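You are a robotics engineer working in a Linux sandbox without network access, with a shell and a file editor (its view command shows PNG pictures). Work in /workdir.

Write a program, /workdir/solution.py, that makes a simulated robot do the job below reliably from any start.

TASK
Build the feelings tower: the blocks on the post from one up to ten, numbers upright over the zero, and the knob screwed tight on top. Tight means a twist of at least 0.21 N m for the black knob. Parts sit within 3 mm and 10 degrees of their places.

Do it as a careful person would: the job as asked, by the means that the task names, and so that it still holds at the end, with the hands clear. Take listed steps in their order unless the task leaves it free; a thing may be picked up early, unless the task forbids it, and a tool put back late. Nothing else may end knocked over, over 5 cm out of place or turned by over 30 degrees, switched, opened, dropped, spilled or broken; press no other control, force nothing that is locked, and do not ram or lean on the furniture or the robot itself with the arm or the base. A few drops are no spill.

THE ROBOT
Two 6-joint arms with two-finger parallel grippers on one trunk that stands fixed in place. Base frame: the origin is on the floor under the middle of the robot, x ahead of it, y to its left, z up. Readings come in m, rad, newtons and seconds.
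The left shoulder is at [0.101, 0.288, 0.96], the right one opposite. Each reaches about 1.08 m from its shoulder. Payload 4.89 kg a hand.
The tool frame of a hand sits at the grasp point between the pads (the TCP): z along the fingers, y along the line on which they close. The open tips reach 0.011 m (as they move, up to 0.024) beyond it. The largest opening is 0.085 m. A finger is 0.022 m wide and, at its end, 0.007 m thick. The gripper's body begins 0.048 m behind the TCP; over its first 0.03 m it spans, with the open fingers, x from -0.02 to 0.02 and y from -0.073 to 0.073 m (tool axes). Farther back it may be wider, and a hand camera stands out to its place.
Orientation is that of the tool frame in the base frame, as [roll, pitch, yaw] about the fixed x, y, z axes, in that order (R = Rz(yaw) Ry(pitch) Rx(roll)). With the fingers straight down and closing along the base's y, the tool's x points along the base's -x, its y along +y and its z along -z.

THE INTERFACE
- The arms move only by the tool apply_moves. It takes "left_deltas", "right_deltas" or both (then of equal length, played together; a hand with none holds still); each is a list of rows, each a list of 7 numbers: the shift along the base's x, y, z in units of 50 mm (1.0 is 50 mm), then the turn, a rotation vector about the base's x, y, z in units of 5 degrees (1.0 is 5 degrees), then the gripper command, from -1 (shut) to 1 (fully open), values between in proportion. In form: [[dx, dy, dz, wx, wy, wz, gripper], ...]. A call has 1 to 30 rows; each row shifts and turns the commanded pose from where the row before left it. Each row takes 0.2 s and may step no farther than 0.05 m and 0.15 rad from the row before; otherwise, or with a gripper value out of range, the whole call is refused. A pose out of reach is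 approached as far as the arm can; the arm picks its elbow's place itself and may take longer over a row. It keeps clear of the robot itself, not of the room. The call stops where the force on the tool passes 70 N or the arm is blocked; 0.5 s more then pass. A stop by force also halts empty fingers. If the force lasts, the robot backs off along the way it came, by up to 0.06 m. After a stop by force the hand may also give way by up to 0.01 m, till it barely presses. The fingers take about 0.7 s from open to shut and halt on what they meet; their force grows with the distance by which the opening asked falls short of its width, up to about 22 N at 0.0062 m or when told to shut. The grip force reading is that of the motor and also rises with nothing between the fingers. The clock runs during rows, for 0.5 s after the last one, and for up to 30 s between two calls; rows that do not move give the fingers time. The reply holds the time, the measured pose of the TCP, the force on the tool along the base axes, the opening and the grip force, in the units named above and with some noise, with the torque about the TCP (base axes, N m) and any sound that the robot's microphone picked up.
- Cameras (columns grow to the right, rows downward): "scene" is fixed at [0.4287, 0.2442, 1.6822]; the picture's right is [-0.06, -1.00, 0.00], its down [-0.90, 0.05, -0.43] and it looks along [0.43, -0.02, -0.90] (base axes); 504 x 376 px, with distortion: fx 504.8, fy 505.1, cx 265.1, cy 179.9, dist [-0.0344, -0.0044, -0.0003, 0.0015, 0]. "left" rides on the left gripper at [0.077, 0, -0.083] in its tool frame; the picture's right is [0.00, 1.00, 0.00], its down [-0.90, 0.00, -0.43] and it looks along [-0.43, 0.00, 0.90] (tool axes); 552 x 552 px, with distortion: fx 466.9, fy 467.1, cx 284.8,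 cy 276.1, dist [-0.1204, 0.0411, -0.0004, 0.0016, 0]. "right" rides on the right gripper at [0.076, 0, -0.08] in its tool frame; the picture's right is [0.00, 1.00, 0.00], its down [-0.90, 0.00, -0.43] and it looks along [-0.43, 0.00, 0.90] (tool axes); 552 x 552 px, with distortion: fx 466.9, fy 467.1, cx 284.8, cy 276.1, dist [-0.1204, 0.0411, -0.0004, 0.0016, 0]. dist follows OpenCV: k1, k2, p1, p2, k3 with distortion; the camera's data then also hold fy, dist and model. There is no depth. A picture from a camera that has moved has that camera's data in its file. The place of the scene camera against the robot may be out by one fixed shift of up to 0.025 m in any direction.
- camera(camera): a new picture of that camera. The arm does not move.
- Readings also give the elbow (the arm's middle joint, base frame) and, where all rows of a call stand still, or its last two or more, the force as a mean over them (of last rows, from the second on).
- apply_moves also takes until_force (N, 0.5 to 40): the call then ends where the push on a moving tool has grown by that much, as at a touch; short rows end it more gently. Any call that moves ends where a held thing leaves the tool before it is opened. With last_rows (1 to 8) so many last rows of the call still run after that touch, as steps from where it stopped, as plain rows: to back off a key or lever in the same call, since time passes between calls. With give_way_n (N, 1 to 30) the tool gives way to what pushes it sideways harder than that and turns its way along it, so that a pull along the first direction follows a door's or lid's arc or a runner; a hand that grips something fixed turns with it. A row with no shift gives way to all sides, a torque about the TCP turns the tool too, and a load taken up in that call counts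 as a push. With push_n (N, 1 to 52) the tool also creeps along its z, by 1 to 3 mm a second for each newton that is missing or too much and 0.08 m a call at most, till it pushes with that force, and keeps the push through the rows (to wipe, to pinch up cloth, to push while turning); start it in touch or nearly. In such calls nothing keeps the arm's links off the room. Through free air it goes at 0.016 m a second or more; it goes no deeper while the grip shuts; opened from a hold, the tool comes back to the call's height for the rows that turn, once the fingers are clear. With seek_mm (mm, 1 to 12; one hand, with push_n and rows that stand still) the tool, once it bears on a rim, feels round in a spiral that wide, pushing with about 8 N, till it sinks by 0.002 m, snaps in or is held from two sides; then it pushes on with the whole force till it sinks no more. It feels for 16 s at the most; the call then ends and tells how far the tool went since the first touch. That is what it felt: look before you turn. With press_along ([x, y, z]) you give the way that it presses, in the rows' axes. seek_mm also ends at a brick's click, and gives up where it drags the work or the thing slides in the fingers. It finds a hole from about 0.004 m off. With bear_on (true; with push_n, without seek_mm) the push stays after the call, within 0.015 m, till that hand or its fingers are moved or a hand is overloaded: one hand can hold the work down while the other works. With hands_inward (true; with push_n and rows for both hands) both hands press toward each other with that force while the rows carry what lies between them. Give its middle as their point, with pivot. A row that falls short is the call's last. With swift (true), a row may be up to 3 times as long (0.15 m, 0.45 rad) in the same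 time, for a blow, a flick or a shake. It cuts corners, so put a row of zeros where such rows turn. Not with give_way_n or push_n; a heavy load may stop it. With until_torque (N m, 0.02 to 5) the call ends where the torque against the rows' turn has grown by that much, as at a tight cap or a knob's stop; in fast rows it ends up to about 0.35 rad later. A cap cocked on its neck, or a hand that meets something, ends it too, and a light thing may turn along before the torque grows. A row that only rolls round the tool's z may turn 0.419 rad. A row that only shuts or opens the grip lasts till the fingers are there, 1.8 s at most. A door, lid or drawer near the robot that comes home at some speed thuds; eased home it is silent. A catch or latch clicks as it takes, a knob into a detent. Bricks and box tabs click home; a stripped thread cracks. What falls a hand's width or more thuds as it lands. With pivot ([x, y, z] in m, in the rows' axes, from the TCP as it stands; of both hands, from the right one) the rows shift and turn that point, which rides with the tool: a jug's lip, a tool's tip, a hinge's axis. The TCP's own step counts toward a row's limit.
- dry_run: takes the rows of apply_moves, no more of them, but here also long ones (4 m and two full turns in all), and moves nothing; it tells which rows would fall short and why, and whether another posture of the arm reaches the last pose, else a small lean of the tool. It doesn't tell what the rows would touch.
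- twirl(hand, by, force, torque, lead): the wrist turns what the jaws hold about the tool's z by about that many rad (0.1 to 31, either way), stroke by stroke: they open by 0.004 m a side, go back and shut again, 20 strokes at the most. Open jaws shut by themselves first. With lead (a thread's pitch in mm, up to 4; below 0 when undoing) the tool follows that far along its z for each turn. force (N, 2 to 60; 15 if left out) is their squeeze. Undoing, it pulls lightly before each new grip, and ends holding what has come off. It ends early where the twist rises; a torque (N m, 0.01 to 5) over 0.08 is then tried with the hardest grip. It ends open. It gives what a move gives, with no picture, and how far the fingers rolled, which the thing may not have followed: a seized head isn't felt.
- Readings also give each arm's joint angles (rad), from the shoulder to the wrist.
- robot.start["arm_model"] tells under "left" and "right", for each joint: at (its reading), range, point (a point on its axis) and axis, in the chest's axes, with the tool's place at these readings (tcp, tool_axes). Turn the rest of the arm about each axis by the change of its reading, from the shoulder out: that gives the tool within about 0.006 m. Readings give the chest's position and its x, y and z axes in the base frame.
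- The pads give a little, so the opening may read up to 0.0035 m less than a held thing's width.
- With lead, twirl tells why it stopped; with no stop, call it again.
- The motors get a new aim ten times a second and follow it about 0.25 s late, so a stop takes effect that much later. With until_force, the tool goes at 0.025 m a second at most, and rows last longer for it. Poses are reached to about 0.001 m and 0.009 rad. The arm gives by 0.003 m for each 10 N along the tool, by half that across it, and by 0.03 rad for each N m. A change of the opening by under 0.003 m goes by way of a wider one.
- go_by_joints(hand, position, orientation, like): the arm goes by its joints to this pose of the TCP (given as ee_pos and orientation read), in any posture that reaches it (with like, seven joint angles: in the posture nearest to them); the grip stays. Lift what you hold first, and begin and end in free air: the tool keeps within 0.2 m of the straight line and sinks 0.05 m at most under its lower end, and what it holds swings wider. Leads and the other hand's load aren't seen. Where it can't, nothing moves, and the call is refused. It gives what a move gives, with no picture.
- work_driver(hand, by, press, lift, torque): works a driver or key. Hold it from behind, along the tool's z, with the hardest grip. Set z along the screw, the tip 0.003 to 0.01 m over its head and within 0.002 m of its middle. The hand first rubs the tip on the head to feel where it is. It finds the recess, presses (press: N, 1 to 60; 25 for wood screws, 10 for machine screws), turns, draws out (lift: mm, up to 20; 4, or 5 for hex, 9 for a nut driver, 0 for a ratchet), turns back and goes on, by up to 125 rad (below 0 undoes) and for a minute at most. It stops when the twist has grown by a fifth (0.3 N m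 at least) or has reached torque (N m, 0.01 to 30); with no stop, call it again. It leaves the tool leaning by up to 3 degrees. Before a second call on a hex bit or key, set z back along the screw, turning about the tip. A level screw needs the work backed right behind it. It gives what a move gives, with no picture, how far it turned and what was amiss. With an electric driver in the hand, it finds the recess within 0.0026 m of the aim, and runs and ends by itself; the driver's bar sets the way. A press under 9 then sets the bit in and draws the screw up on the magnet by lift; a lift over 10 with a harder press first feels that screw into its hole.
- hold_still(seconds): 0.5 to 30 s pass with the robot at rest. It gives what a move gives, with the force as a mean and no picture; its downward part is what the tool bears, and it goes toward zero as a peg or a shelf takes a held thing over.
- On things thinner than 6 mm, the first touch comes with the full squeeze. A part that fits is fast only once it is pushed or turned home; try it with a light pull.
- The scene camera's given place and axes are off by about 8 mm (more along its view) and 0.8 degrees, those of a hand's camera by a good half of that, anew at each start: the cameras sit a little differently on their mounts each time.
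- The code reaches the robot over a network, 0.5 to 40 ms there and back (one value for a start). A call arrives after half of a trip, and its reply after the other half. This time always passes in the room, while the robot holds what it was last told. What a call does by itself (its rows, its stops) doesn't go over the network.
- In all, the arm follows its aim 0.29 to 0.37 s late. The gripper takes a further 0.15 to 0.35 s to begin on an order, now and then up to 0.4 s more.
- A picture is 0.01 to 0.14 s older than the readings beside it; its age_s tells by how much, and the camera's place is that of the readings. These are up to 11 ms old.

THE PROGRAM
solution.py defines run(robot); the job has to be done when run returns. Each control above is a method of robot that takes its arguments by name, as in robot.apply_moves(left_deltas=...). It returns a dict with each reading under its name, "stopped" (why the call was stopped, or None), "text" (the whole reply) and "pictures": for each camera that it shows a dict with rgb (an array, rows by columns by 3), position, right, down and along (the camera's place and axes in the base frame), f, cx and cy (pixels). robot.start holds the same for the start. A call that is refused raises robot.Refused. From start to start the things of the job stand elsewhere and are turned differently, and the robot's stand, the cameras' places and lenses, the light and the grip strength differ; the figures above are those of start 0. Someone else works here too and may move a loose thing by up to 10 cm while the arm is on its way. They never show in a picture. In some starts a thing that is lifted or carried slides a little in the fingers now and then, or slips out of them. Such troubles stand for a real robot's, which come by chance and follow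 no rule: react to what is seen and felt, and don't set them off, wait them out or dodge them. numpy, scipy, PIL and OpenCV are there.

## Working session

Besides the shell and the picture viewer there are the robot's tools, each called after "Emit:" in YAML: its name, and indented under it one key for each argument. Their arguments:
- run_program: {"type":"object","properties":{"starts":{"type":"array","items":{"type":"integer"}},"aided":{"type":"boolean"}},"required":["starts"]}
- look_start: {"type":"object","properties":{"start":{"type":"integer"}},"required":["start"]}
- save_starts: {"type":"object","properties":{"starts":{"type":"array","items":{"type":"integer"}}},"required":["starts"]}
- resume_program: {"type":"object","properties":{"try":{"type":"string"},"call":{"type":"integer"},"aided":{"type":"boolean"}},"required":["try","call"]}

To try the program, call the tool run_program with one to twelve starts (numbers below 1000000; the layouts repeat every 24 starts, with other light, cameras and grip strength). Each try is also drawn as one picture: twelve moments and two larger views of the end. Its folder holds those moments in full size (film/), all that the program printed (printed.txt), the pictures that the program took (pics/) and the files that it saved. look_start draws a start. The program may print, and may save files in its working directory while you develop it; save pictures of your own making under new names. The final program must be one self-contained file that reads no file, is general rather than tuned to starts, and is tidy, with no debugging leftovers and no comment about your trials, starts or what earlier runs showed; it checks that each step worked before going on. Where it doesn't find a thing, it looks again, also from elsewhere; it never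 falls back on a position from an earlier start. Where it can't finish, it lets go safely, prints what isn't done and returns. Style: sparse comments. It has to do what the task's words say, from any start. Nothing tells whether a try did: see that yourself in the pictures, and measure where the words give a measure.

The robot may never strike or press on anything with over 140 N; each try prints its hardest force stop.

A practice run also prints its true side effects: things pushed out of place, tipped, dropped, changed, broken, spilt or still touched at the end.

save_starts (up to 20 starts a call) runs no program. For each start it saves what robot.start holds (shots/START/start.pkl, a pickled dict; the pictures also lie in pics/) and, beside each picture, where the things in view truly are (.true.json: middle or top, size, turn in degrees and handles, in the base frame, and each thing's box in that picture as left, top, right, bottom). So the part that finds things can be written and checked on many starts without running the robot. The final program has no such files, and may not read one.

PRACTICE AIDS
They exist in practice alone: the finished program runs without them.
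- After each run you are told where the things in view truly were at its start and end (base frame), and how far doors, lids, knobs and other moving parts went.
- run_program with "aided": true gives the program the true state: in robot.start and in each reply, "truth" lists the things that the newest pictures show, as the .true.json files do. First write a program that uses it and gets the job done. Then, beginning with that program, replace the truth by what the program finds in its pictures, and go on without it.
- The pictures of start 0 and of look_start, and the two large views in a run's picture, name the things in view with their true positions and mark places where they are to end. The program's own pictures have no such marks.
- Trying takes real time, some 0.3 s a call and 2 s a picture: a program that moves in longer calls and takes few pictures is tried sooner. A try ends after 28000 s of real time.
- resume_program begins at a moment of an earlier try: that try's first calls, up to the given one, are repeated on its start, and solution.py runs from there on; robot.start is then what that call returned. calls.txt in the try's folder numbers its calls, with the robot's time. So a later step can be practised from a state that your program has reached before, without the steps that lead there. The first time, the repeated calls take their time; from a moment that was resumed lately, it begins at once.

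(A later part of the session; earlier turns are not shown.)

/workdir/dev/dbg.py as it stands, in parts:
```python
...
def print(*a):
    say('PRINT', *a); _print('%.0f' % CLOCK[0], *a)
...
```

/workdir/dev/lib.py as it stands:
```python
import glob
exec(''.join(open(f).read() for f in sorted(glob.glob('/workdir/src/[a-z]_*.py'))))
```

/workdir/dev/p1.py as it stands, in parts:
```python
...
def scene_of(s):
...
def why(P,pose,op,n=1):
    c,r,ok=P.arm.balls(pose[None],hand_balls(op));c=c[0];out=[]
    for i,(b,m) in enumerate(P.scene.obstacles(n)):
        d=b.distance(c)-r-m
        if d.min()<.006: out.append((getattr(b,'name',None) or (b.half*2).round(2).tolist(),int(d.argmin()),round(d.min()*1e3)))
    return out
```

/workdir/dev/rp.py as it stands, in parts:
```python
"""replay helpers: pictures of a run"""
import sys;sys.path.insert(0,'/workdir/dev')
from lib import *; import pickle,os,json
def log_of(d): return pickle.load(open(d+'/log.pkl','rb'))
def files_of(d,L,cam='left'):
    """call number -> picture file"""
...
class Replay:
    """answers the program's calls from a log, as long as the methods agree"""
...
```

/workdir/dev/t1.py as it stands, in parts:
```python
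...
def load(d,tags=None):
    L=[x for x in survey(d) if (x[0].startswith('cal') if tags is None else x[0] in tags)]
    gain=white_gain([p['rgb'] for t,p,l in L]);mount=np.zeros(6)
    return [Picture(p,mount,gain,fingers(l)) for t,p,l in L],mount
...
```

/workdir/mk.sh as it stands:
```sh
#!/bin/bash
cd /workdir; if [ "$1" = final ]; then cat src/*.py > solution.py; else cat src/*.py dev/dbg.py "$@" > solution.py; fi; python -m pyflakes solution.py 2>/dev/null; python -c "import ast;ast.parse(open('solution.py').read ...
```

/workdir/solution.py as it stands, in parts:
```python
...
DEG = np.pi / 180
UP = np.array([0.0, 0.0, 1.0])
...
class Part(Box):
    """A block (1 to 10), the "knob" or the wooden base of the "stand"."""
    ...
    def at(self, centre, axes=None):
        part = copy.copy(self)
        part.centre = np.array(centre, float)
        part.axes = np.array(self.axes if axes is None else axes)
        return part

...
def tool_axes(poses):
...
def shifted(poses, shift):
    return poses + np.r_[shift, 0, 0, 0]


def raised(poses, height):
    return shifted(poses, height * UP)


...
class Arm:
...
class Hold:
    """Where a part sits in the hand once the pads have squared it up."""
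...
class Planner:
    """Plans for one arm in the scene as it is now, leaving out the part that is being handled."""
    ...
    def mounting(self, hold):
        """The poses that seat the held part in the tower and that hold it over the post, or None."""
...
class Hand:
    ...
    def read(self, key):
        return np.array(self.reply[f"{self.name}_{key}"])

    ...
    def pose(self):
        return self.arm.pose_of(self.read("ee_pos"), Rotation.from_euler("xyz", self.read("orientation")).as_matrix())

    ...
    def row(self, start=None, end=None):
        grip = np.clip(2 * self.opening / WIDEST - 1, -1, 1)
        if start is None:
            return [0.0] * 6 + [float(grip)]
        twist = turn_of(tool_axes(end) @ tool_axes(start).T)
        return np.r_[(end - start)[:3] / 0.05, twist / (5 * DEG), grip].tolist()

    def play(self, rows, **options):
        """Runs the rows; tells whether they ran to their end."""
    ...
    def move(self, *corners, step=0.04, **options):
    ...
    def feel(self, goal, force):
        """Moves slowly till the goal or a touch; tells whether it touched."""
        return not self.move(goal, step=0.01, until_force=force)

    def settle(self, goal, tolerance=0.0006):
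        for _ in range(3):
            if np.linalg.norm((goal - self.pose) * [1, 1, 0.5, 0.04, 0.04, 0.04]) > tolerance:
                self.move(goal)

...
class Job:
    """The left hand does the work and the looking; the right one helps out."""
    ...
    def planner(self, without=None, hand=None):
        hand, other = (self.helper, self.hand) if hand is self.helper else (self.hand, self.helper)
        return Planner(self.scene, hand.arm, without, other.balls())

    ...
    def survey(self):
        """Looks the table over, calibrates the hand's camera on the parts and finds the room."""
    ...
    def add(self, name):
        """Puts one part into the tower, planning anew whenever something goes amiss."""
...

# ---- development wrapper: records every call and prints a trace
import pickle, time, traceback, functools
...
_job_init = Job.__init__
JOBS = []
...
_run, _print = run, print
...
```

```bash
cd /workdir; for s in 52 42; do echo == $s; grep -E '!!|PRINT|coax|stroke|shifts|twirl|knob_gap' runs/011_start$s/trace.txt | cut -c1-230; done; grep -B8 -A12 'slipped' runs/011_start42/trace.txt | grep -v -E 'route' | cut -c1-200
```

```text
== 52
  20.9  > coax 1[940.9, -19.4, 739.1] yaw 15 up 1.00
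  38.8   shifts 1[940.9, -19.4, 739.1] yaw 15 up 1.00 -> [[-0.021, 0.077, 0.0] [-0.05, 0.087, 0.0]]  
  38.8   stroke 1[940.9, -19.4, 739.1] yaw 15 up 1.00 [-0.021, 0.077, 0.0] False -> [-0.02865 (937.4 -31.1 758.0|27.8 26.9 50.0) (914.6 53.9 758.0|27.8 26.9 50.0)]  
  38.8   stroke 1[940.9, -19.4, 739.1] yaw 15 up 1.00 [-0.021, 0.077, 0.0] True -> [-0.01591 (945.4 5.8 766.2|78.8 -60.4 8.1) (924.7 83.1 766.2|78.8 -60.4 8.1)]  
  38.8   stroke 1[940.9, -19.4, 739.1] yaw 15 up 1.00 [-0.021, 0.077, 0.0] False -> [-0.01241 (957.0 -50.9 763.2|-125.3 -27.7 13.2) (934.2 34.1 763.2|-125.3 -27.7 13.2)]  
  38.8   stroke 1[940.9, -19.4, 739.1] yaw 15 up 1.00 [-0.021, 0.077, 0.0] True -> [-0.01771 (951.3 -24.5 772.3|-108.5 -22.5 -2.5) (930.6 52.7 772.3|-108.5 -22.5 -2.5)]  
  38.8   stroke 1[940.9, -19.4, 739.1] yaw 15 up 1.00 [-0.05, 0.087, 0.0] False -> [-0.02484 (941.7 -35.4 757.8|19.2 32.4 50.0) (887.7 58.2 757.8|19.2 32.4 50.0)]  
  38.8   stroke 1[940.9, -19.4, 739.1] yaw 15 up 1.00 [-0.05, 0.087, 0.0] True -> [-0.01587 (926.3 0.6 766.5|141.1 -58.8 0.7) (876.3 87.2 766.5|141.1 -58.8 0.7)]  
  38.8   stroke 1[940.9, -19.4, 739.1] yaw 15 up 1.00 [-0.05, 0.087, 0.0] False -> [-0.02103 (967.9 -54.2 762.8|138.9 -7.4 13.1) (913.9 39.3 762.8|138.9 -7.4 13.1)]  
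  38.8   stroke 1[940.9, -19.4, 739.1] yaw 15 up 1.00 [-0.05, 0.087, 0.0] True -> [-0.0177 (926.4 1.5 766.6|144.2 -58.5 0.4) (876.4 88.1 766.6|144.2 -58.5 0.4)]  
  38.8   stroke 1[940.9, -19.4, 739.1] yaw 15 up 1.00 [-0.007, 0.027, 0.0] False -> [-0.0227 (949.2 -47.3 762.2|77.8 -37.9 14.4) (939.9 -12.5 762.2|77.8 -37.9 14.4)]  
  38.8   stroke 1[940.9, -19.4, 739.1] yaw 15 up 1.00 [-0.007, 0.027, 0.0] True -> [-0.01228 (940.3 -12.7 772.0|105.2 -29.6 -3.9) (933.0 14.4 772.0|105.2 -29.6 -3.9)]  
  38.8   stroke 1[940.9, -19.4, 739.1] yaw 15 up 1.00 [-0.007, 0.027, 0.0] False -> [-0.0007427 (961.4 -58.3 763.4|-140.8 -19.6 14.4) (952.1 -23.5 763.4|-140.8 -19.6 14.4)]  
  38.8   stroke 1[940.9, -19.4, 739.1] yaw 15 up 1.00 [-0.007, 0.027, 0.0] True -> [-0.01079 (955.4 -36.1 770.1|91.7 43.7 1.3) (948.2 -9.0 770.1|91.7 43.7 1.3)]  
  38.8   stroke 1[940.9, -19.4, 739.1] yaw 15 up 1.00 [-0.014, 0.024, 0.0] False -> [-0.02408 (945.0 -33.3 757.7|-161.3 -34.1 -50.0) (927.0 -2.2 757.7|-161.3 -34.1 -50.0)]  
  38.8   stroke 1[940.9, -19.4, 739.1] yaw 15 up 1.00 [-0.014, 0.024, 0.0] True -> [-0.01054 (931.2 3.8 766.9|-49.4 57.9 -7.8) (917.2 28.1 766.9|-49.4 57.9 -7.8)]  
  38.8   stroke 1[940.9, -19.4, 739.1] yaw 15 up 1.00 [-0.014, 0.024, 0.0] False -> [-0.003516 (961.4 -67.6 762.2|11.1 9.1 -24.8) (943.4 -36.4 762.2|11.1 9.1 -24.8)]  
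  38.8   stroke 1[940.9, -19.4, 739.1] yaw 15 up 1.00 [-0.014, 0.024, 0.0] True -> [-0.01359 (930.5 2.1 767.4|-49.1 56.4 -8.9) (916.5 26.3 767.4|-49.1 56.4 -8.9)]  
  88.6  > coax 1[929.1, -3.4, 739.1] yaw 36 up 1.00
  93.7   shifts 1[929.1, -3.4, 739.1] yaw 36 up 1.00 -> [[-0.057, 0.057, 0.0] [-0.016, 0.058, 0.0] [-0.03, 0.052, 0.0] ..5]  
  93.7   stroke 1[929.1, -3.4, 739.1] yaw 36 up 1.00 [-0.057, 0.057, 0.0] False -> [-0.01201 (942.4 -10.0 758.6|-103.1 36.3 -45.6) (880.2 52.3 758.6|-103.1 36.3 -45.6)]  
  93.7   stroke 1[929.1, -3.4, 739.1] yaw 36 up 1.00 [-0.057, 0.057, 0.0] True -> [0.002191 (919.2 21.6 767.3|142.0 -55.9 1.1) (862.7 78.2 767.3|142.0 -55.9 1.1)]  
  93.7   stroke 1[929.1, -3.4, 739.1] yaw 36 up 1.00 [-0.057, 0.057, 0.0] False -> [-0.01516 (946.0 -16.3 761.4|11.8 31.1 31.8) (883.8 45.9 761.4|11.8 31.1 31.8)]  
  93.7   stroke 1[929.1, -3.4, 739.1] yaw 36 up 1.00 [-0.057, 0.057, 0.0] True -> [0.00259 (917.2 21.1 766.4|141.5 -59.2 0.7) (860.6 77.7 766.4|141.5 -59.2 0.7)]  
 130.5  > coax 1[924.5, 0.9, 739.1] yaw 36 up 1.00
 134.3   shifts 1[924.5, 0.9, 739.1] yaw 36 up 1.00 -> [[-0.01, 0.039, 0.0] [-0.02, 0.035, 0.0] [-0.03, 0.052, 0.0] ..4]  
 134.3   stroke 1[924.5, 0.9, 739.1] yaw 36 up 1.00 [-0.01, 0.039, 0.0] False -> [-0.01725 (930.2 -13.3 757.2|40.4 10.3 50.0) (917.8 33.1 757.2|40.4 10.3 50.0)]  
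 134.3   stroke 1[924.5, 0.9, 739.1] yaw 36 up 1.00 [-0.01, 0.039, 0.0] True -> [0.001671 (913.3 21.6 767.3|137.3 -56.6 6.8) (903.0 60.2 767.3|137.3 -56.6 6.8)]  
 134.3   stroke 1[924.5, 0.9, 739.1] yaw 36 up 1.00 [-0.01, 0.039, 0.0] False -> [-0.01053 (937.7 -57.7 760.6|15.3 6.4 -33.8) (925.2 -11.4 760.6|15.3 6.4 -33.8)]  
 134.3   stroke 1[924.5, 0.9, 739.1] yaw 36 up 1.00 [-0.01, 0.039, 0.0] True -> [0.001624 (911.7 21.2 767.2|133.9 -57.0 9.5) (901.3 59.8 767.2|133.9 -57.0 9.5)]  
 134.3   stroke 1[924.5, 0.9, 739.1] yaw 36 up 1.00 [-0.02, 0.035, 0.0] False -> [-0.01341 (931.6 -8.1 757.3|-139.4 -10.8 -50.0) (907.6 33.5 757.3|-139.4 -10.8 -50.0)]  
 134.3   stroke 1[924.5, 0.9, 739.1] yaw 36 up 1.00 [-0.02, 0.035, 0.0] True -> [0.004374 (917.5 24.6 767.6|141.2 -55.3 3.3) (897.5 59.3 767.6|141.2 -55.3 3.3)]  
 170.9  > coax 1[920.1, 7.4, 739.1] yaw 36 up 1.00
 175.4   shifts 1[920.1, 7.4, 739.1] yaw 36 up 1.00 -> [[-0.02, 0.035, 0.0] [-0.01, 0.039, 0.0] [-0.03, 0.052, 0.0] ..4]  
 175.4   stroke 1[920.1, 7.4, 739.1] yaw 36 up 1.00 [-0.02, 0.035, 0.0] False -> [-0.01078 (926.8 -5.5 758.0|-108.4 31.8 -49.4) (902.8 36.1 758.0|-108.4 31.8 -49.4)]  
 175.4   stroke 1[920.1, 7.4, 739.1] yaw 36 up 1.00 [-0.02, 0.035, 0.0] True -> [0.007509 (909.6 28.6 767.7|135.6 -55.0 9.4) (889.6 63.2 767.7|135.6 -55.0 9.4)]  
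 202.2  > coax 1[916.6, 11.8, 739.1] yaw 36 up 1.00
 207.5   shifts 1[916.6, 11.8, 739.1] yaw 36 up 1.00 -> [[-0.02, 0.035, 0.0] [0.0, 0.04, 0.0] [-0.01, 0.039, 0.0] ..7]  
 207.5   stroke 1[916.6, 11.8, 739.1] yaw 36 up 1.00 [-0.02, 0.035, 0.0] False -> [-0.009365 (927.9 -0.6 757.6|38.3 14.8 50.0) (903.9 41.0 757.6|38.3 14.8 50.0)]  
 207.5   stroke 1[916.6, 11.8, 739.1] yaw 36 up 1.00 [-0.02, 0.035, 0.0] True -> [0.008303 (902.1 29.4 767.9|142.6 -53.9 2.4) (882.1 64.1 767.9|142.6 -53.9 2.4)]  
 232.6  > coax 1[913.3, 17.7, 739.1] yaw 36 up 1.00
 238.1   shifts 1[913.3, 17.7, 739.1] yaw 36 up 1.00 -> [[-0.057, 0.057, 0.0] [-0.042, 0.042, 0.0] [0.0, 0.04, 0.0] ..7]  
 238.1   stroke 1[913.3, 17.7, 739.1] yaw 36 up 1.00 [-0.057, 0.057, 0.0] False -> [-0.005442 (932.3 4.9 757.8|-139.4 -13.0 -48.9) (870.0 67.1 757.8|-139.4 -13.0 -48.9)]  
 238.1   stroke 1[913.3, 17.7, 739.1] yaw 36 up 1.00 [-0.057, 0.057, 0.0] True -> [0.008449 (903.5 28.7 768.1|142.9 -53.0 0.8) (847.0 85.3 768.1|142.9 -53.0 0.8)]  
 446.3 PRINT Trying again: block 4 lies otherwise than thought
 449.8 PRINT Trying again: block 4 lies otherwise than thought
 760.4  twirl 12.57 0.15 -> False (789.3 203.6 974.6|-6.7 -0.0 0.6) rolled 12.566 w 0.0441 
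 836.0  twirl 15.71 0.34 -> False (789.8 204.0 969.9|-6.3 0.2 -0.2) rolled 15.708 w 0.0441 
 885.8 !! call 382 the twist at the wrist rose to the torque asked for
 885.8  twirl 15.71 0.34 -> True (789.4 202.9 969.4|18.1 0.1 -0.3) rolled 9.756 w 0.0437 
 891.0  knob_gap -> -0.0006672  
 899.7 PRINT The tower is built and the knob is tight.
== 42
  21.0  > coax 1[929.4, 18.8, 740.0] yaw 154 up 1.00
  38.4   shifts 1[929.4, 18.8, 740.0] yaw 154 up 1.00 -> [[-0.097, 0.026, 0.0] [-0.077, 0.021, 0.0] [0.0, 0.04, 0.0] ..13]  
  38.4   stroke 1[929.4, 18.8, 740.0] yaw 154 up 1.00 [-0.097, 0.026, 0.0] False -> [-0.003146 (960.7 29.4 759.7|-153.6 -30.8 -46.0) (856.4 57.4 759.7|-153.6 -30.8 -46.0)]  
  38.4   stroke 1[929.4, 18.8, 740.0] yaw 154 up 1.00 [-0.097, 0.026, 0.0] True -> [0.008253 (923.7 29.0 770.6|-39.4 45.6 -0.8) (827.1 54.9 770.6|-39.4 45.6 -0.8)]  
  58.7  > coax 1[912.2, 22.9, 740.0] yaw 154 up 1.00
  62.8   shifts 1[912.2, 22.9, 740.0] yaw 154 up 1.00 -> [[0.035, 0.02, 0.0] [0.02, 0.035, 0.0] [0.028, 0.028, 0.0] ..11]  
  62.8   stroke 1[912.2, 22.9, 740.0] yaw 154 up 1.00 [0.035, 0.02, 0.0] False -> [0.0009344 (859.7 23.3 757.5|59.6 5.5 50.0) (901.3 47.3 757.5|59.6 5.5 50.0)]  
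  62.8   stroke 1[912.2, 22.9, 740.0] yaw 154 up 1.00 [0.035, 0.02, 0.0] True -> [0.008919 (905.8 32.5 770.6|-38.6 45.5 -2.6) (940.5 52.5 770.6|-38.6 45.5 -2.6)]  
 134.6 PRINT Trying again: block 1 lies otherwise than thought
 285.8 PRINT Trying again: block 3 lies otherwise than thought
 538.5 !! call 337 [('heard', 'thud')]
 538.5 !! call 337 stopped in row 9 (left hand): the held thing left the tool; the commanded pose is now the measured one
 538.5 PRINT Trying again: block 9 slipped from the fingers
 681.0  twirl 12.57 0.15 -> False (811.1 224.7 974.9|-4.6 -0.4 0.1) rolled 12.566 w 0.0441 
 770.2  twirl 15.71 0.34 -> False (811.2 225.1 968.6|-5.3 0.8 -0.3) rolled 15.708 w 0.0441 
 821.7 !! call 421 the twist at the wrist rose to the torque asked for
 821.7  twirl 15.71 0.34 -> True (810.4 225.1 969.7|3.5 0.1 0.2) rolled 10.123 w 0.0432 
 827.0  knob_gap -> -0.00102  
 835.2 PRINT The tower is built and the knob is tight.
 531.0  feel (663.5 333.2 753.7|74.0 38.0 -0.0) 6 -> False (665.6 332.7 755.5|74.4 38.1 0.1) F [0.9, 0.5, -0.4] 
 534.8  grip 0 -> None 0.0642 
 536.0   print 9[664.6, 343.5, 796.4] yaw 164 up 1.00 lead 1.05
 536.0  inspect -> True hold[0.4, 0.6, 17.9] 9[664.6, 343.5, 796.4] yaw 164 up 1.00 share 0.97 
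 536.0 > thread 9
 538.5 !! call 337 [('heard', 'thud')]
 538.5 !! call 337 stopped in row 9 (left hand): the held thing left the tool; the commanded pose is now the measured one
 538.5 PRINT Trying again: block 9 slipped from the fingers
 538.5 > recover 9
 540.3  grip 0.08 -> None 0.0805 
 541.3 > search 9
 541.3   fitted [9[666.0, 303.7, 739.8] yaw 164 up 1.00] [pic340] -> [[1 1 9[666.0, 303.7, 739.8] yaw 164 up 1.00]]  
 541.3  detect 9 [pic340] -> True 9[666.0, 303.7, 739.8] yaw 164 up 1.00 
 541.3  fitted [9[666.0, 303.7, 739.8] yaw 164 up 1.00 9[663.2, 294.4, 749.8] yaw 164 up 0.00 9[668.5, 256.0, 762.8] yaw 75 up 0.00 ..5] [pic340] -> [[1 1 9[666.0, 303.7, 739.8] yaw 164 up 1.00] [0.46
 543.8   fitted [9[665.9, 303.7, 739.8] yaw 164 up 1.00 9[665.9, 303.7, 739.8] yaw 164 up 1.00 9[660.8, 286.6, 749.8] yaw 7 up 0.00 ..5] [pic340 pic342] -> [[0.9888 2 9[665.9, 303.7, 739.8] yaw 164 up
 543.8  examine 9[666.0, 303.7, 739.8] yaw 164 up 1.00 pic340 -> True 9[665.9, 303.7, 739.8] yaw 164 up 1.00 
 543.8 print 9[665.9, 303.7, 739.8] yaw 164 up 1.00 lead 1.05
 543.8 > pick 9[665.9, 303.7, 739.8] yaw 164 up 1.00
 543.8  best_grasp 9[665.9, 303.7, 739.8] yaw 164 up 1.00 -> [(652.5 307.5 757.6|-15.7 38.0 0.0) hold[-0.0, 0.0, 22.6]]  
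```

```bash
cd /workdir; grep -E 'feel|coax' runs/011_start52/trace.txt | head -22 | cut -c1-200;  grep -E 'feel|coax' runs/011_start42/trace.txt | head -8 | cut -c1-200; python - <<'EOF'
import sys;sys.path.insert(0,'dev')
from rp import *
d='runs/011_start26';L=log_of(d);F=files_of(d,L)
ids=[i for i in sorted(F) if 328<=i<=345];print(ids)
for i in range(335,342):
    m,k,o=L[i];print(i,m,{a:(len(b) if isinstance(b,list) else b) for a,b in k.items()},o.get('time_s'),o.get('left_ee_pos'),o.get('left_force'),o.get('stopped'))
ims=[(255*(cv2.imread(F[i])/255.)**.6).astype(np.uint8) for i in ids[:6]]
while len(ims)<6: ims.append(ims[0]*0)
cv2.imwrite('v/a.png',cv2.resize(np.vstack([np.hstack(ims[:3]),np.hstack(ims[3:])]),None,fx=.85,fy=.85,interpolation=cv2.INTER_AREA))
EOF
```

```text
  20.9  > coax 1[940.9, -19.4, 739.1] yaw 15 up 1.00
  72.6   feel (961.4 -58.3 763.4|-140.8 -19.6 14.4) 3 -> False (961.9 -59.4 762.7|-140.7 -19.3 14.4) F [0.6, 0.0, 0.3] 
  74.8   feel (952.6 -24.6 762.7|-140.7 -19.3 14.4) 10 -> False (952.8 -25.6 764.4|-140.7 -19.3 14.4) F [0.3, -0.8, 1.9] 
  88.6  > coax 1[929.1, -3.4, 739.1] yaw 36 up 1.00
 113.7   feel (917.2 21.1 761.4|141.5 -59.2 0.7) 3 -> True (917.6 19.9 769.4|141.8 -59.2 0.7) F [0.1, 0.6, -0.3] 
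 117.7   feel (861.0 76.5 768.4|141.8 -59.2 0.7) 10 -> False (861.0 77.5 768.2|141.9 -59.1 0.7) F [0.1, -0.1, 0.0] 
 130.5  > coax 1[924.5, 0.9, 739.1] yaw 36 up 1.00
 157.0   feel (917.5 24.6 762.6|141.2 -55.3 3.3) 3 -> True (917.0 24.6 770.7|141.2 -55.3 3.3) F [-0.4, 0.9, 1.2] 
 159.4   feel (897.0 59.2 769.7|141.2 -55.3 3.3) 10 -> False (897.6 58.8 770.5|141.2 -55.3 3.3) F [0.7, 1.2, -1.1] 
 170.9  > coax 1[920.1, 7.4, 739.1] yaw 36 up 1.00
 192.0   feel (909.6 28.6 762.7|135.6 -55.0 9.4) 3 -> True (909.4 27.4 770.7|135.2 -55.0 9.8) F [-0.2, 0.6, 0.3] 
 194.4   feel (889.4 62.0 769.7|135.2 -55.0 9.8) 10 -> False (888.5 62.0 770.6|135.2 -55.0 9.8) F [-0.7, 0.1, 0.3] 
 202.2  > coax 1[916.6, 11.8, 739.1] yaw 36 up 1.00
 222.1   feel (902.1 29.4 762.9|142.6 -53.9 2.4) 3 -> True (902.3 29.0 770.8|142.5 -54.3 2.5) F [0.3, -0.6, 1.1] 
 224.5   feel (882.3 63.6 769.8|142.5 -54.3 2.5) 10 -> False (882.4 63.5 769.9|142.5 -54.3 2.5) F [0.2, 0.0, 1.0] 
 232.6  > coax 1[913.3, 17.7, 739.1] yaw 36 up 1.00
 255.2   feel (903.5 28.7 763.1|142.9 -53.0 0.8) 3 -> True (903.9 28.3 770.6|142.9 -53.1 1.0) F [-0.2, -0.3, 0.4] 
 259.2   feel (847.3 84.9 769.6|142.9 -53.1 1.0) 10 -> False (847.6 85.6 768.7|142.9 -53.1 1.0) F [0.6, 0.7, -0.7] 
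 276.7  feel (884.2 48.8 757.2|-46.9 31.0 -0.0) 6 -> False (884.4 49.1 757.3|-46.9 30.9 -0.1) F [-0.2, 0.5, 0.0] 
 284.9   feel (709.7 62.9 756.9|2.1 30.0 0.0) 4 -> False (708.0 61.7 757.5|2.4 30.4 0.0) F [0.9, -0.1, 1.3] 
 292.1  feel (726.5 62.8 754.8|2.7 0.0 0.0) 6 -> False (726.9 61.4 753.8|2.4 0.2 -0.0) F [-0.3, -0.1, -0.6] 
 299.5   feel (729.0 63.4 754.7|2.1 -0.7 0.0) 4 -> False (729.0 63.6 755.5|1.7 -0.9 -0.1) F [0.3, -0.4, -0.8] 
  21.0  > coax 1[929.4, 18.8, 740.0] yaw 154 up 1.00
  50.2   feel (923.7 29.0 765.6|-39.4 45.6 -0.8) 3 -> True (922.4 29.5 772.5|-38.9 45.5 -0.7) F [-0.1, -0.1, 0.9] 
  55.0   feel (825.8 55.4 771.5|-38.9 45.5 -0.7) 10 -> False (824.9 56.6 771.3|-38.9 45.5 -0.7) F [-0.8, -0.1, -0.9] 
  58.7  > coax 1[912.2, 22.9, 740.0] yaw 154 up 1.00
  77.3   feel (905.8 32.5 765.6|-38.6 45.5 -2.6) 3 -> True (905.8 32.3 772.4|-39.3 45.4 -3.0) F [0.4, -0.5, 1.2] 
  79.7   feel (940.4 52.3 771.4|-39.3 45.4 -3.0) 10 -> False (941.6 54.3 771.6|-39.2 45.4 -2.9) F [-0.5, 1.7, 2.1] 
  90.0  feel (913.3 46.7 757.0|-40.6 45.0 -0.0) 6 -> False (914.0 48.2 758.0|-40.9 45.0 -0.1) F [-0.4, 0.7, 0.6] 
 111.1   feel (698.0 141.6 771.9|-172.1 -31.1 0.0) 4 -> True (697.9 141.9 786.1|-172.0 -31.2 0.0) F [0.9, 0.3, 1.3] 
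[329, 331, 333, 336, 340, 341, 343, 345]
335 apply_moves {'left_deltas': 20} 641.9 [0.7681, 0.1448, 0.8476] [0.5, -0.9, 0.4] None
336 camera {'camera': 'left'} None None None None
337 apply_moves {'left_deltas': 2} 643.2 [0.7735, 0.1446, 0.8178] [-0.6, 0.1, -0.1] None
338 apply_moves {'left_deltas': 4, 'until_force': 6} 644.4 [0.7728, 0.1437, 0.817] [1.4, -0.4, 1.4] stopped in row 2 (left hand): the force on the tool changed by as much as was asked; the commanded pose now lies on the row's line, as far along as the tool got
339 apply_moves {'left_deltas': 2} 645.5 [0.7719, 0.1439, 0.8501] [-0.2, 0.1, 0.7] None
340 camera {'camera': 'left'} None None None None
341 camera {'camera': 'left'} None None None None
```

View /workdir/v/a.png

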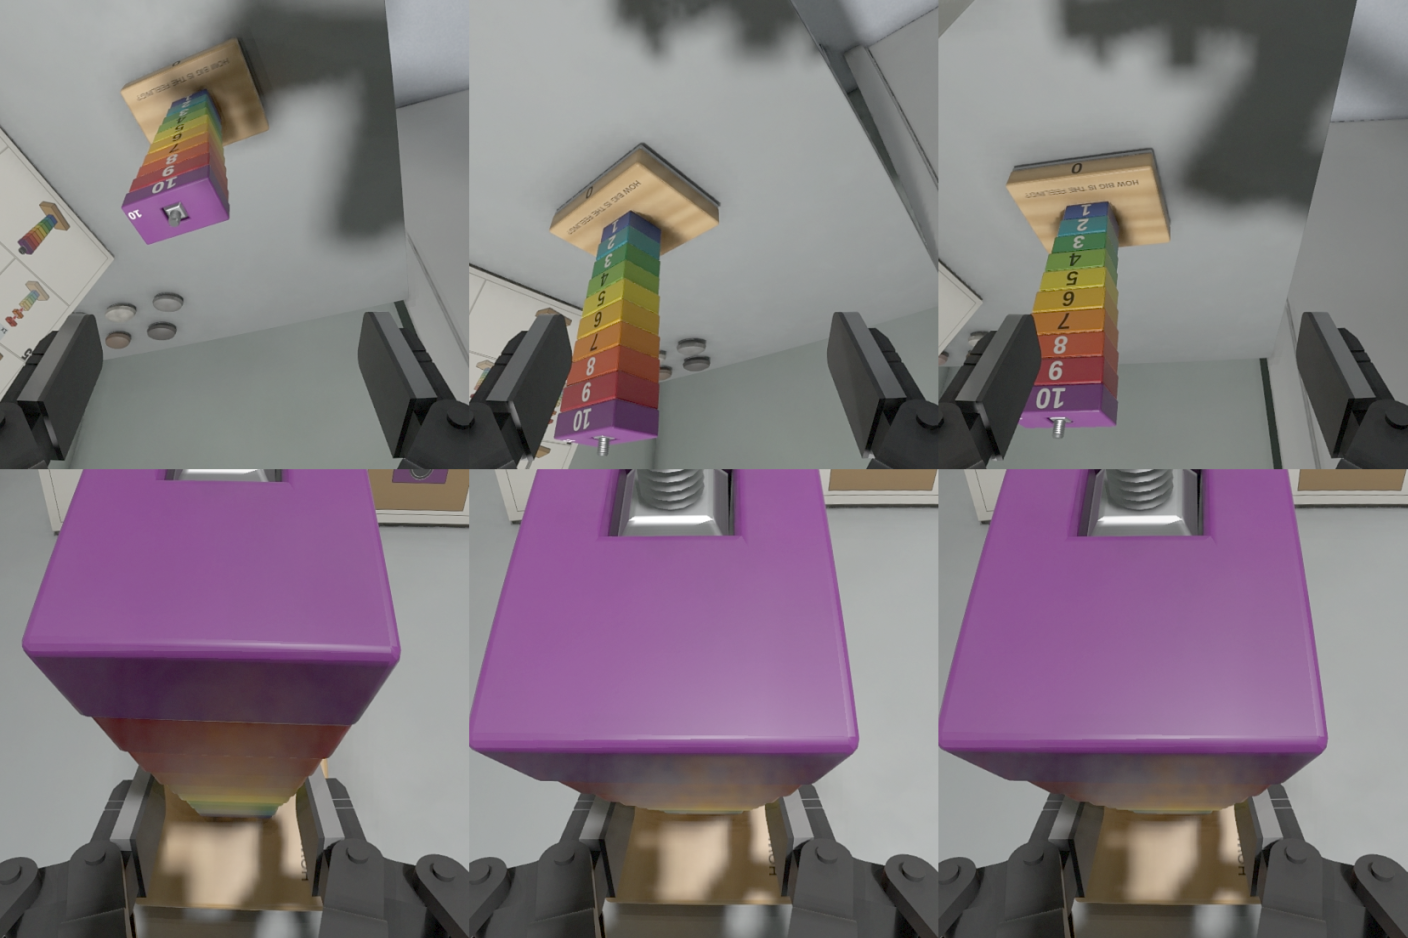

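```bash
cd /workdir; ls dev; tail -n 30 runs/009_start28/solution.py; sed -n 262,272p runs/011_start39/calls.txt | cut -c1-200; python - <<'EOF'
import sys;sys.path.insert(0,'dev')
from p1 import *
sc=scene_of(2);sc.loose={};sc.stacked=10;st=pickle.load(open('shots/2/start.pkl','rb'));P=Planner(sc,Arm(st,'left'))
for p in ([.7728,.1437,.817,-175.1*DEG,-46.3*DEG,0],[.7698,.1432,.817,-174.2*DEG,-50*DEG,0]):
    print(why(P,np.array(p),.0456))
EOF
```

```text
base.py
cal.pkl
dbg.py
e1.py
e2.py
e3.py
ed.py
inj.py
k1.py
k2.py
k3.py
k4.py
k5.py
k6.py
k7.py
lg.py
lib.py
m1.py
m2.py
m3.py
m4.py
m5.py
mont.py
p1.py
p10.py
p2.py
p3.py
p4.py
p5.py
p6.py
p7.py
p8.py
p9.py
rp.py
s1.py
sheets.pkl
t1.py
t10.py
t11.py
t2.py
t3.py
t4.py
t5.py
t6.py
t7.py
t8.py
t9.py
tr.py
viz.py
w1.py
w2.py
262 432.0 s apply_moves
263 432.0 s camera
264 435.7 s apply_moves
265 435.7 s camera
266 437.1 s apply_moves
267 437.1 s camera
268 438.3 s apply_moves
269 439.4 s apply_moves
270 440.5 s apply_moves
271 441.6 s apply_moves
272 442.7 s apply_moves
[(2, 0, 6), (3, 4, 3), (4, 4, 2), (5, 5, 6), (10, 11, -1)]
[(3, 1, 3), (4, 4, 2)]tail: cannot open 'runs/009_start28/solution.py' for reading: No such file or directory
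```

```bash
cd /workdir; cat > dev/state.py <<'EOF'
"""state.py RUN CALL: replays the run's own program up to CALL and stores the job's state for a resume"""
import sys,pickle,types
sys.path.insert(0,'/workdir/dev')
from rp import Replay
d,n=sys.argv[1],int(sys.argv[2])
m=types.ModuleType('old');sys.modules['old']=m
src=open(d+'/solution.py').read();exec(src[:src.index('# ---- development wrapper')],m.__dict__)
r=Replay(d,n);job=m.Job(r)
try:
    job.survey()
    for name in (*m.BLOCKS,'knob'): job.add(name)
except Replay.End as e: print('end',e)
job.robot=job.hand.robot=job.helper.robot=None
seen=set()
for ps in job.pictures.values():
    for p in ps: p.map=p.map_key=None
for _,ss in job.tracks.values():
    for s in ss: s.picture.map=s.picture.map_key=None
pickle.dump(job,open('/workdir/dev/state_%s_%d.pkl'%(d.split('/')[-1],n),'wb'))
print(job.scene.stacked,job.hand.hold and job.hand.hold.part.centre,job.hand.pose,list(job.scene.loose),job.doubted)
EOF
cat > dev/res.py <<'EOF'


# ---- development: goes on from a stored state
def restored(robot, path):
    class Loader(pickle.Unpickler):
        def find_class(self, module, name):
            return globals()[name] if module == 'old' else super().find_class(module, name)
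    job = Loader(open(path, 'rb')).load()
    fresh = Job.__new__(Job)
    class Fake: start = pickle.load(open('/workdir/shots/0/start.pkl', 'rb'))
    _job_init(fresh, Fake)
    for a, b in ((job, fresh), (job.hand, fresh.hand), (job.helper, fresh.helper), (job.scene, fresh.scene)):
        for k, v in b.__dict__.items(): a.__dict__.setdefault(k, v)
    job.robot = job.hand.robot = job.helper.robot = robot
    JOBS.append(job)
    job.hand.play([job.hand.row()]); job.helper.reply = job.hand.reply
    return job
EOF
export OMP_NUM_THREADS=1; time python dev/state.py runs/011_start39 265; ls -la dev/state_*; cat > /tmp/x1.py <<'EOF'
def _run(robot):
    job = restored(robot, '/workdir/dev/state_011_start39_265.pkl'); hand = job.hand
    hand.hold = Hold(Part('knob').at(hand.pose[:3] - .0185 * UP), hand.pose[:3], tool_axes(hand.pose))
    goal, over = job.planner().mounting(hand.hold)
    hand.move(over); out = []
    for dx, dy in [(0, 7), (0, 0), (1.5, 0), (2.5, 0), (3.5, 0), (4.5, 0), (-1.5, 0), (-2.5, 0), (-3.5, 0), (-4.5, 0), (0, 2), (0, 3), (0, 4), (0, -2), (0, -3), (0, -4), (0, -7), (0, 0)]:
        g = shifted(goal, [dx / 1e3, dy / 1e3, 0])
        hand.settle(raised(g, .016)); hand.feel(g, 3)
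        out.append('(%.1f %.1f) -> %s' % (dx, dy, ((hand.pose - goal)[:3] * 1e3).round(1).tolist()))
        hand.move(raised(g, .016))
    _print('; '.join(out))
EOF
./mk.sh dev/res.py /tmp/x1.py
```

```text
end (266, 'apply_moves')
10 [ 0.00086752 -0.00032976  0.01758794] [ 0.8439      0.2267      0.9868     -0.07159265  0.004       0.00159265] [] set()
-rw-r--r-- 1 agent agent 132825427 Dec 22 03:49 dev/state_011_start39_265.pkl
real	0m34.113s
user	0m33.191s
sys	0m1.100s
```

Emit:
resume_program:
  try: "011_start39"
  call: 265

```text
start 39: the program ran to its end; ended at 516 s after 67 calls; force stops 0; side effects: tower knob is still touched; picture: runs/012_start39/film.png
truly, at the start (base frame, m): tower stand middle [0.875, 0.225, 0.839], turned 18.0 degrees; number one block middle [0.97, 0.002, 0.739], turned -138.0 degrees; number two block middle [0.742, 0.424, 0.739], turned -165.0 degrees; number three block middle [0.869, 0.455, 0.739], turned 30.0 degrees; number four block middle [0.711, 0.112, 0.739], turned 73.0 degrees; number five block middle [0.828, 0.352, 0.739], turned 48.0 degrees; number six block middle [0.926, 0.083, 0.739], turned -6.0 degrees; number seven block middle [0.698, 0.544, 0.739], turned -111.0 degrees; number eight block middle [0.823, 0.096, 0.739], turned 120.0 degrees; number nine block middle [0.732, 0.332, 0.739], turned -106.0 degrees; number ten block middle [0.674, 0.203, 0.739], turned 61.0 degrees; black knob middle [0.904, 0.369, 0.741], turned 48.0 degrees; door lever middle [0.439, 0.666, 1.021], turned to -0.0 degrees (shut 0.0, open 40.0); blue plug middle [0.646, -0.128, 0.737], turned 0.0 degrees; green plug middle [0.68, -0.052, 0.737], turned 0.0 degrees; white plug middle [0.714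, -0.128, 0.737], turned 0.0 degrees
truly, at the end (base frame, m): tower stand middle [0.875, 0.224, 0.839], turned 18.0 degrees; number one block middle [0.875, 0.224, 0.767], turned 18.0 degrees; number two block middle [0.875, 0.224, 0.785], turned 18.0 degrees; number three block middle [0.874, 0.224, 0.803], turned 18.0 degrees; number four block middle [0.874, 0.224, 0.821], turned 18.0 degrees; number five block middle [0.874, 0.224, 0.838], turned 18.0 degrees; number six block middle [0.874, 0.224, 0.856], turned 18.0 degrees; number seven block middle [0.875, 0.224, 0.874], turned 18.0 degrees; number eight block middle [0.875, 0.224, 0.892], turned 18.0 degrees; number nine block middle [0.875, 0.224, 0.91], turned 18.0 degrees; number ten block middle [0.874, 0.224, 0.928], turned 18.0 degrees; black knob middle [0.876, 0.224, 0.964], turned 34.0 degrees; leaflet middle [1.117, 0.174, 0.863], turned -91.0 degrees; grey worry stone middle [0.975, 0.488, 0.74], turned -20.0 degrees; red plug middle [0.748, -0.052, 0.737], turned 0.0 degrees; white worry stone middle [1.063, 0.488, 0.74], turned -2.0 degrees
truly, parts that move: door lever turns from 0 (shut) to 40 (open) degrees: -0 at the start, -0 to -0 on the way, -0 at the end; door turns from 0 (shut) to 100 (open) degrees: 0 at the start, 0 to 0 on the way, 0 at the end
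(0.0 7.0) -> [-0.4, 7.2, 10.5]; (0.0 0.0) -> [-0.0, 0.4, 7.7]; (1.5 0.0) -> [1.5, -0.5, 10.4]; (2.5 0.0) -> [2.5, -0.3, 10.2]; (3.5 0.0) -> [3.4, -0.4, 10.4]; (4.5 0.0) -> [4.2, -0.4, 10.1]; (-1.5 0.0) -> [-1.4, 0.1, 10.4]; (-2.5 0.0) -> [-2.0, -0.2, 10.5]; (-3.5 0.0) -> [-3.7, 0.5, 10.4]; (-4.5 0.0) -> [-3.9, -0.6, 10.5]; (0.0 2.0) -> [-0.2, 2.7, 7.5]; (0.0 3.0) -> [0.5, 2.4, 7.8]; (0.0 4.0) -> [-0.5, 3.0, 8.0]; (0.0 -2.0) -> [-0.1, -2.0, 10.4]; (0.0 -3.0) -> [-0.0, -2.7, 10.5]; (0.0 -4.0) -> [0.1, -3.8, 10.3]; (0.0 -7.0) -> [0.1, -7.3, 10.3]; (0.0 0.0) -> [-0.7, 0.9, 7.8]
calls 68 cpu 1 odd 0
```

```bash
cd /workdir; python - <<'EOF'
import pickle
L=pickle.load(open('runs/012_start39/log.pkl','rb'))
for m,k,o in L[1:9]+L[-4:]: print(len(k.get('left_deltas',[])),k.get('until_force'),o['left_ee_pos'],o['left_orientation'],o['left_force'],o['left_moment'],o['left_grip_width'])
EOF
cat > dev/k8.py <<'EOF'
import re,glob,collections,sys
for f in sorted(sum((glob.glob(g+'/trace.txt') for g in sys.argv[1:]),[])):
    t=open(f).read();out=[]
    for seg in re.split(r'> (?=pick|thread|screw|lay_down|search)',t):
        if seg.startswith('thread'):
            out.append('%s:%d'%(seg.split()[1],len(re.findall(r'feel \(.*?\) 7 ->',seg))))
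    print(f[5:16],' '.join(out))
EOF
python dev/k8.py 'runs/008*' 'runs/01[01]*'
```

```text
1 None [0.8446, 0.2281, 0.9859] [-3.128, 0.009, 3.07] [0.8, -0.3, -0.6] [0.02, 0.01, -0.01] 0.029
2 None [0.8755, 0.2244, 0.986] [3.138, 0.007, 3.07] [0.1, -0.3, -0.3] [0.01, -0.05, 0.0] 0.029
2 None [0.8748, 0.2317, 0.983] [-3.136, 0.009, 3.07] [1.0, 0.9, -0.3] [0.0, 0.01, -0.01] 0.029
3 3 [0.8747, 0.2317, 0.9775] [-3.138, 0.01, 3.066] [0.1, 0.7, 0.6] [-0.01, 0.01, 0.0] 0.029
2 None [0.8749, 0.2316, 0.9831] [3.137, 0.008, 3.067] [-0.4, -0.2, 0.0] [0.02, 0.02, -0.01] 0.029
2 None [0.8747, 0.2245, 0.9832] [3.137, 0.008, 3.069] [-0.1, 0.4, 0.4] [0.01, -0.02, 0.0] 0.029
3 3 [0.8751, 0.2249, 0.9747] [-3.134, 0.011, 3.068] [0.1, 0.9, 0.7] [-0.12, 0.01, 0.05] 0.029
2 None [0.8751, 0.2239, 0.9827] [3.133, 0.007, 3.069] [0.0, -0.7, -0.1] [-0.01, -0.02, 0.01] 0.029
2 None [0.8753, 0.2236, 0.9828] [-3.14, 0.011, 3.063] [0.2, 1.0, 0.7] [-0.02, 0.0, -0.02] 0.0289
2 None [0.8748, 0.2246, 0.9827] [3.135, 0.009, 3.063] [-0.5, -1.1, -1.0] [0.02, -0.01, -0.01] 0.0289
3 3 [0.8744, 0.2254, 0.9748] [3.14, 0.007, 3.07] [-2.2, 1.1, -0.9] [0.04, -0.04, 0.01] 0.0289
2 None [0.8759, 0.2242, 0.9827] [3.138, 0.005, 3.061] [-0.6, 0.4, 0.1] [0.02, -0.05, 0.0] 0.0289
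008_start27 1:0 1:1 2:2 3:1 4:2 5:1 6:0 6:2 7:1 8:0 8:1 9:0 9:1 10:1
008_start28 1:0 1:2 2:1 3:0 3:2 4:1 5:1 6:1 7:1 8:0 8:2 9:1 10:1
008_start37 1:0 1:0 1:1 2:1 3:1 4:0 4:1 5:1 6:1 7:1 8:1 9:1 10:1
008_start45 1:0 1:1 2:0 2:1 3:0 3:3 4:1 5:1 6:1 7:2 8:0 8:1 9:1 10:1
010_start24 1:0
010_start29 1:0 1:0 1:1 2:0 2:0 2:1 3:0 3:0 4:0 4:0 4:0 4:1 5:0 5:0 5:1 6:0 6:1 7:0 7:0 7:1 8:0 8:0 8:1 9:0 9:0 9:0 9:0 9:0 9:0 10:0 10:1
011_start26 1:0 1:1 2:0 2:1 3:0 3:1 4:1 5:0 5:1 6:0 6:1 7:1 8:1 9:1 10:0 10:1
011_start39 1:0 1:1 2:0 2:1 3:1 4:1 5:1 6:1 7:0 7:1 8:0 8:1 9:0 9:1 10:1
011_start42 1:0 1:0 1:0 1:0 1:1 2:2 3:1 4:1 5:0 5:2 6:0 6:1 7:1 8:3 9:0 9:1 10:1
011_start52 1:0 1:0 1:1 2:0 2:1 3:0 3:1 4:1 5:1 6:1 7:3 8:0 8:1 9:1 10:1
```

```bash
cd /workdir; awk '/> unscrew/{f=1} f' runs/011_start39/trace.txt | grep -v -E 'route|fitted' | cut -c1-260 | head -30; python - <<'EOF'
import pickle
L=pickle.load(open('runs/011_start39/log.pkl','rb'))
for i,(m,k,o) in enumerate(L):
    if m=='twirl' and i in (290,297) or m=='twirl' and i>310: print(i,k,[l for l in o['text'].split('\n') if not l.startswith(('right','chest','left_joint','left_elbow'))])
EOF
```

```text
 548.6  > unscrew (879.7 224.8 960.5|-4.3 0.0 0.0) hold[4.6, -0.2, 13.3]
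 550.1   grip 0.0456 -> None 0.0457 
 552.7   feel (879.7 224.8 960.5|-4.3 0.0 0.0) 6 -> False (879.6 224.8 960.6|-4.4 -0.2 -0.1) F [0.7, -0.3, 0.5] 
 622.8   twirl -21.99 0.68 -> False (875.3 224.1 966.8|145.7 0.8 0.2) rolled -15.184 w 0.0445 
 641.3 !! call 317 it has come off its thread and is still held
 641.3   twirl -21.99 0.68 -> False (875.2 224.2 972.4|145.7 0.7 0.2) rolled -3.142 w 0.0297 
 643.2   feel (875.2 224.2 997.4|145.7 0.7 0.2) 6 -> False (875.2 224.2 997.5|145.7 0.7 0.2) F [0.1, 0.3, -0.7] 
 648.9 PRINT Trying again: the knob did not go home
 648.9 > screw
 654.9  inspect -> True hold[9.2, 0.8, 2.9] knob[840.4, 228.4, 977.5] yaw -4 up 1.00 share 0.75 
 654.9  confirm stand pic322 -> True stand[875.4, 224.7, 748.0] yaw 18 up 1.00 share 1.00 
 656.3  inspect -> True hold[10.6, 0.9, 1.6] knob[874.8, 224.5, 969.3] yaw -4 up 1.00 share 0.74 
 660.7  feel (886.0 223.0 950.1|-4.3 0.0 0.0) 3 -> True (886.0 223.1 970.3|-4.2 -0.1 0.1) F [0.1, -0.8, 0.7] 
 663.6  inspect -> True hold[9.1, 1.1, 2.9] knob[846.5, 226.9, 965.7] yaw -4 up 1.00 share 0.75 
 663.6  confirm stand pic331 -> True stand[875.1, 224.6, 748.0] yaw 18 up 1.00 share 1.00 
 664.8  inspect -> True hold[8.9, 1.0, 3.0] knob[875.4, 224.1, 967.3] yaw -4 up 1.00 share 0.67 
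 668.2  feel (883.8 222.9 951.6|-4.3 0.0 0.0) 3 -> True (883.1 222.4 969.9|-4.3 0.1 0.2) F [-2.5, -2.1, 0.8] 
 671.1  inspect -> True hold[9.5, 1.0, 2.8] knob[845.2, 227.7, 967.4] yaw -4 up 1.00 share 0.72 
 671.1  confirm stand pic339 -> True stand[875.4, 224.8, 748.0] yaw 18 up 1.00 share 1.00 
 672.6  inspect -> True hold[8.7, 1.2, 2.9] knob[874.7, 225.5, 968.9] yaw -4 up 1.00 share 0.84 
 677.0  feel (884.1 223.0 951.4|-4.3 0.0 0.0) 3 -> True (882.7 223.9 969.0|-4.3 -0.3 -0.2) F [-4.0, 0.8, 2.3] 
 678.1  > lay_down
 678.1 PRINT Stopped: there is no place to lay the knob down.
 678.1 > lay_down
 683.4 PRINT Not in place: the knob.
 683.4 room 0.6175 [ 0.858 -0.037  0.793] [1.027 0.176 0.73 ] table 0.7305405818242752 [ 4.1 -3.  -2.8  3.7  2.7 -8.5]
290 {'hand': 'left', 'by': 12.566370614359172, 'force': 15, 'torque': 0.15, 'lead': 1.25} ['time_s: 493.0', 'left_ee_pos: [0.8777, 0.2243, 0.9838]', 'left_orientation: [3.142, 0.009, -2.693]', 'left_force: [0.5, 0.6, 1.1]', 'left_mean force: [0.04, -0.12, 0.0]', 'left_moment: [0.0, 0.0, -0.02]', 'left_grip_width: 0.0004', 'left_grasp_force: 35.6', 'fingers rolled: 5.76', 'strokes: 3', 'stopped: the grip shut on nothing']
297 {'hand': 'left', 'by': 15.707963267948966, 'force': 15, 'torque': 0.34, 'lead': 1.25} ['time_s: 527.1', 'left_ee_pos: [0.8795, 0.2236, 0.9829]', 'left_orientation: [-3.138, -0.003, -2.695]', 'left_force: [-0.2, 0.4, -0.6]', 'left_mean force: [0.31, -0.3, -0.05]', 'left_moment: [-0.02, -0.01, -0.03]', 'left_grip_width: 0.0004', 'left_grasp_force: 35.2', 'stops so far: 1, the hardest at 90 N', 'fingers rolled: 2.618', 'strokes: 2', 'stopped: the grip shut on nothing']
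316 {'hand': 'left', 'by': -21.991148575128552, 'force': 15, 'torque': 0.68, 'lead': -1.25} ['time_s: 622.8', 'left_ee_pos: [0.8753, 0.2241, 0.9668]', 'left_orientation: [-3.138, 0.014, -0.599]', 'left_force: [-0.4, 0.1, 0.1]', 'left_mean force: [-0.2, -0.03, 0.15]', 'left_moment: [0.0, -0.03, -0.01]', 'left_grip_width: 0.0445', 'left_grasp_force: 0.0', 'stops so far: 4, the hardest at 90 N', 'fingers rolled: -15.184', 'strokes: 6']
317 {'hand': 'left', 'by': -21.991148575128552, 'force': 15, 'torque': 0.68, 'lead': -1.25} ['time_s: 641.3', 'left_ee_pos: [0.8752, 0.2242, 0.9724]', 'left_orientation: [-3.138, 0.012, -0.599]', 'left_force: [0.3, -0.2, -0.2]', 'left_moment: [0.01, -0.02, -0.01]', 'left_grip_width: 0.0297', 'left_grasp_force: 43.5', 'stops so far: 4, the hardest at 90 N', 'fingers rolled: -3.142', 'strokes: 2', 'stopped: it has come off its thread and is still held']
```

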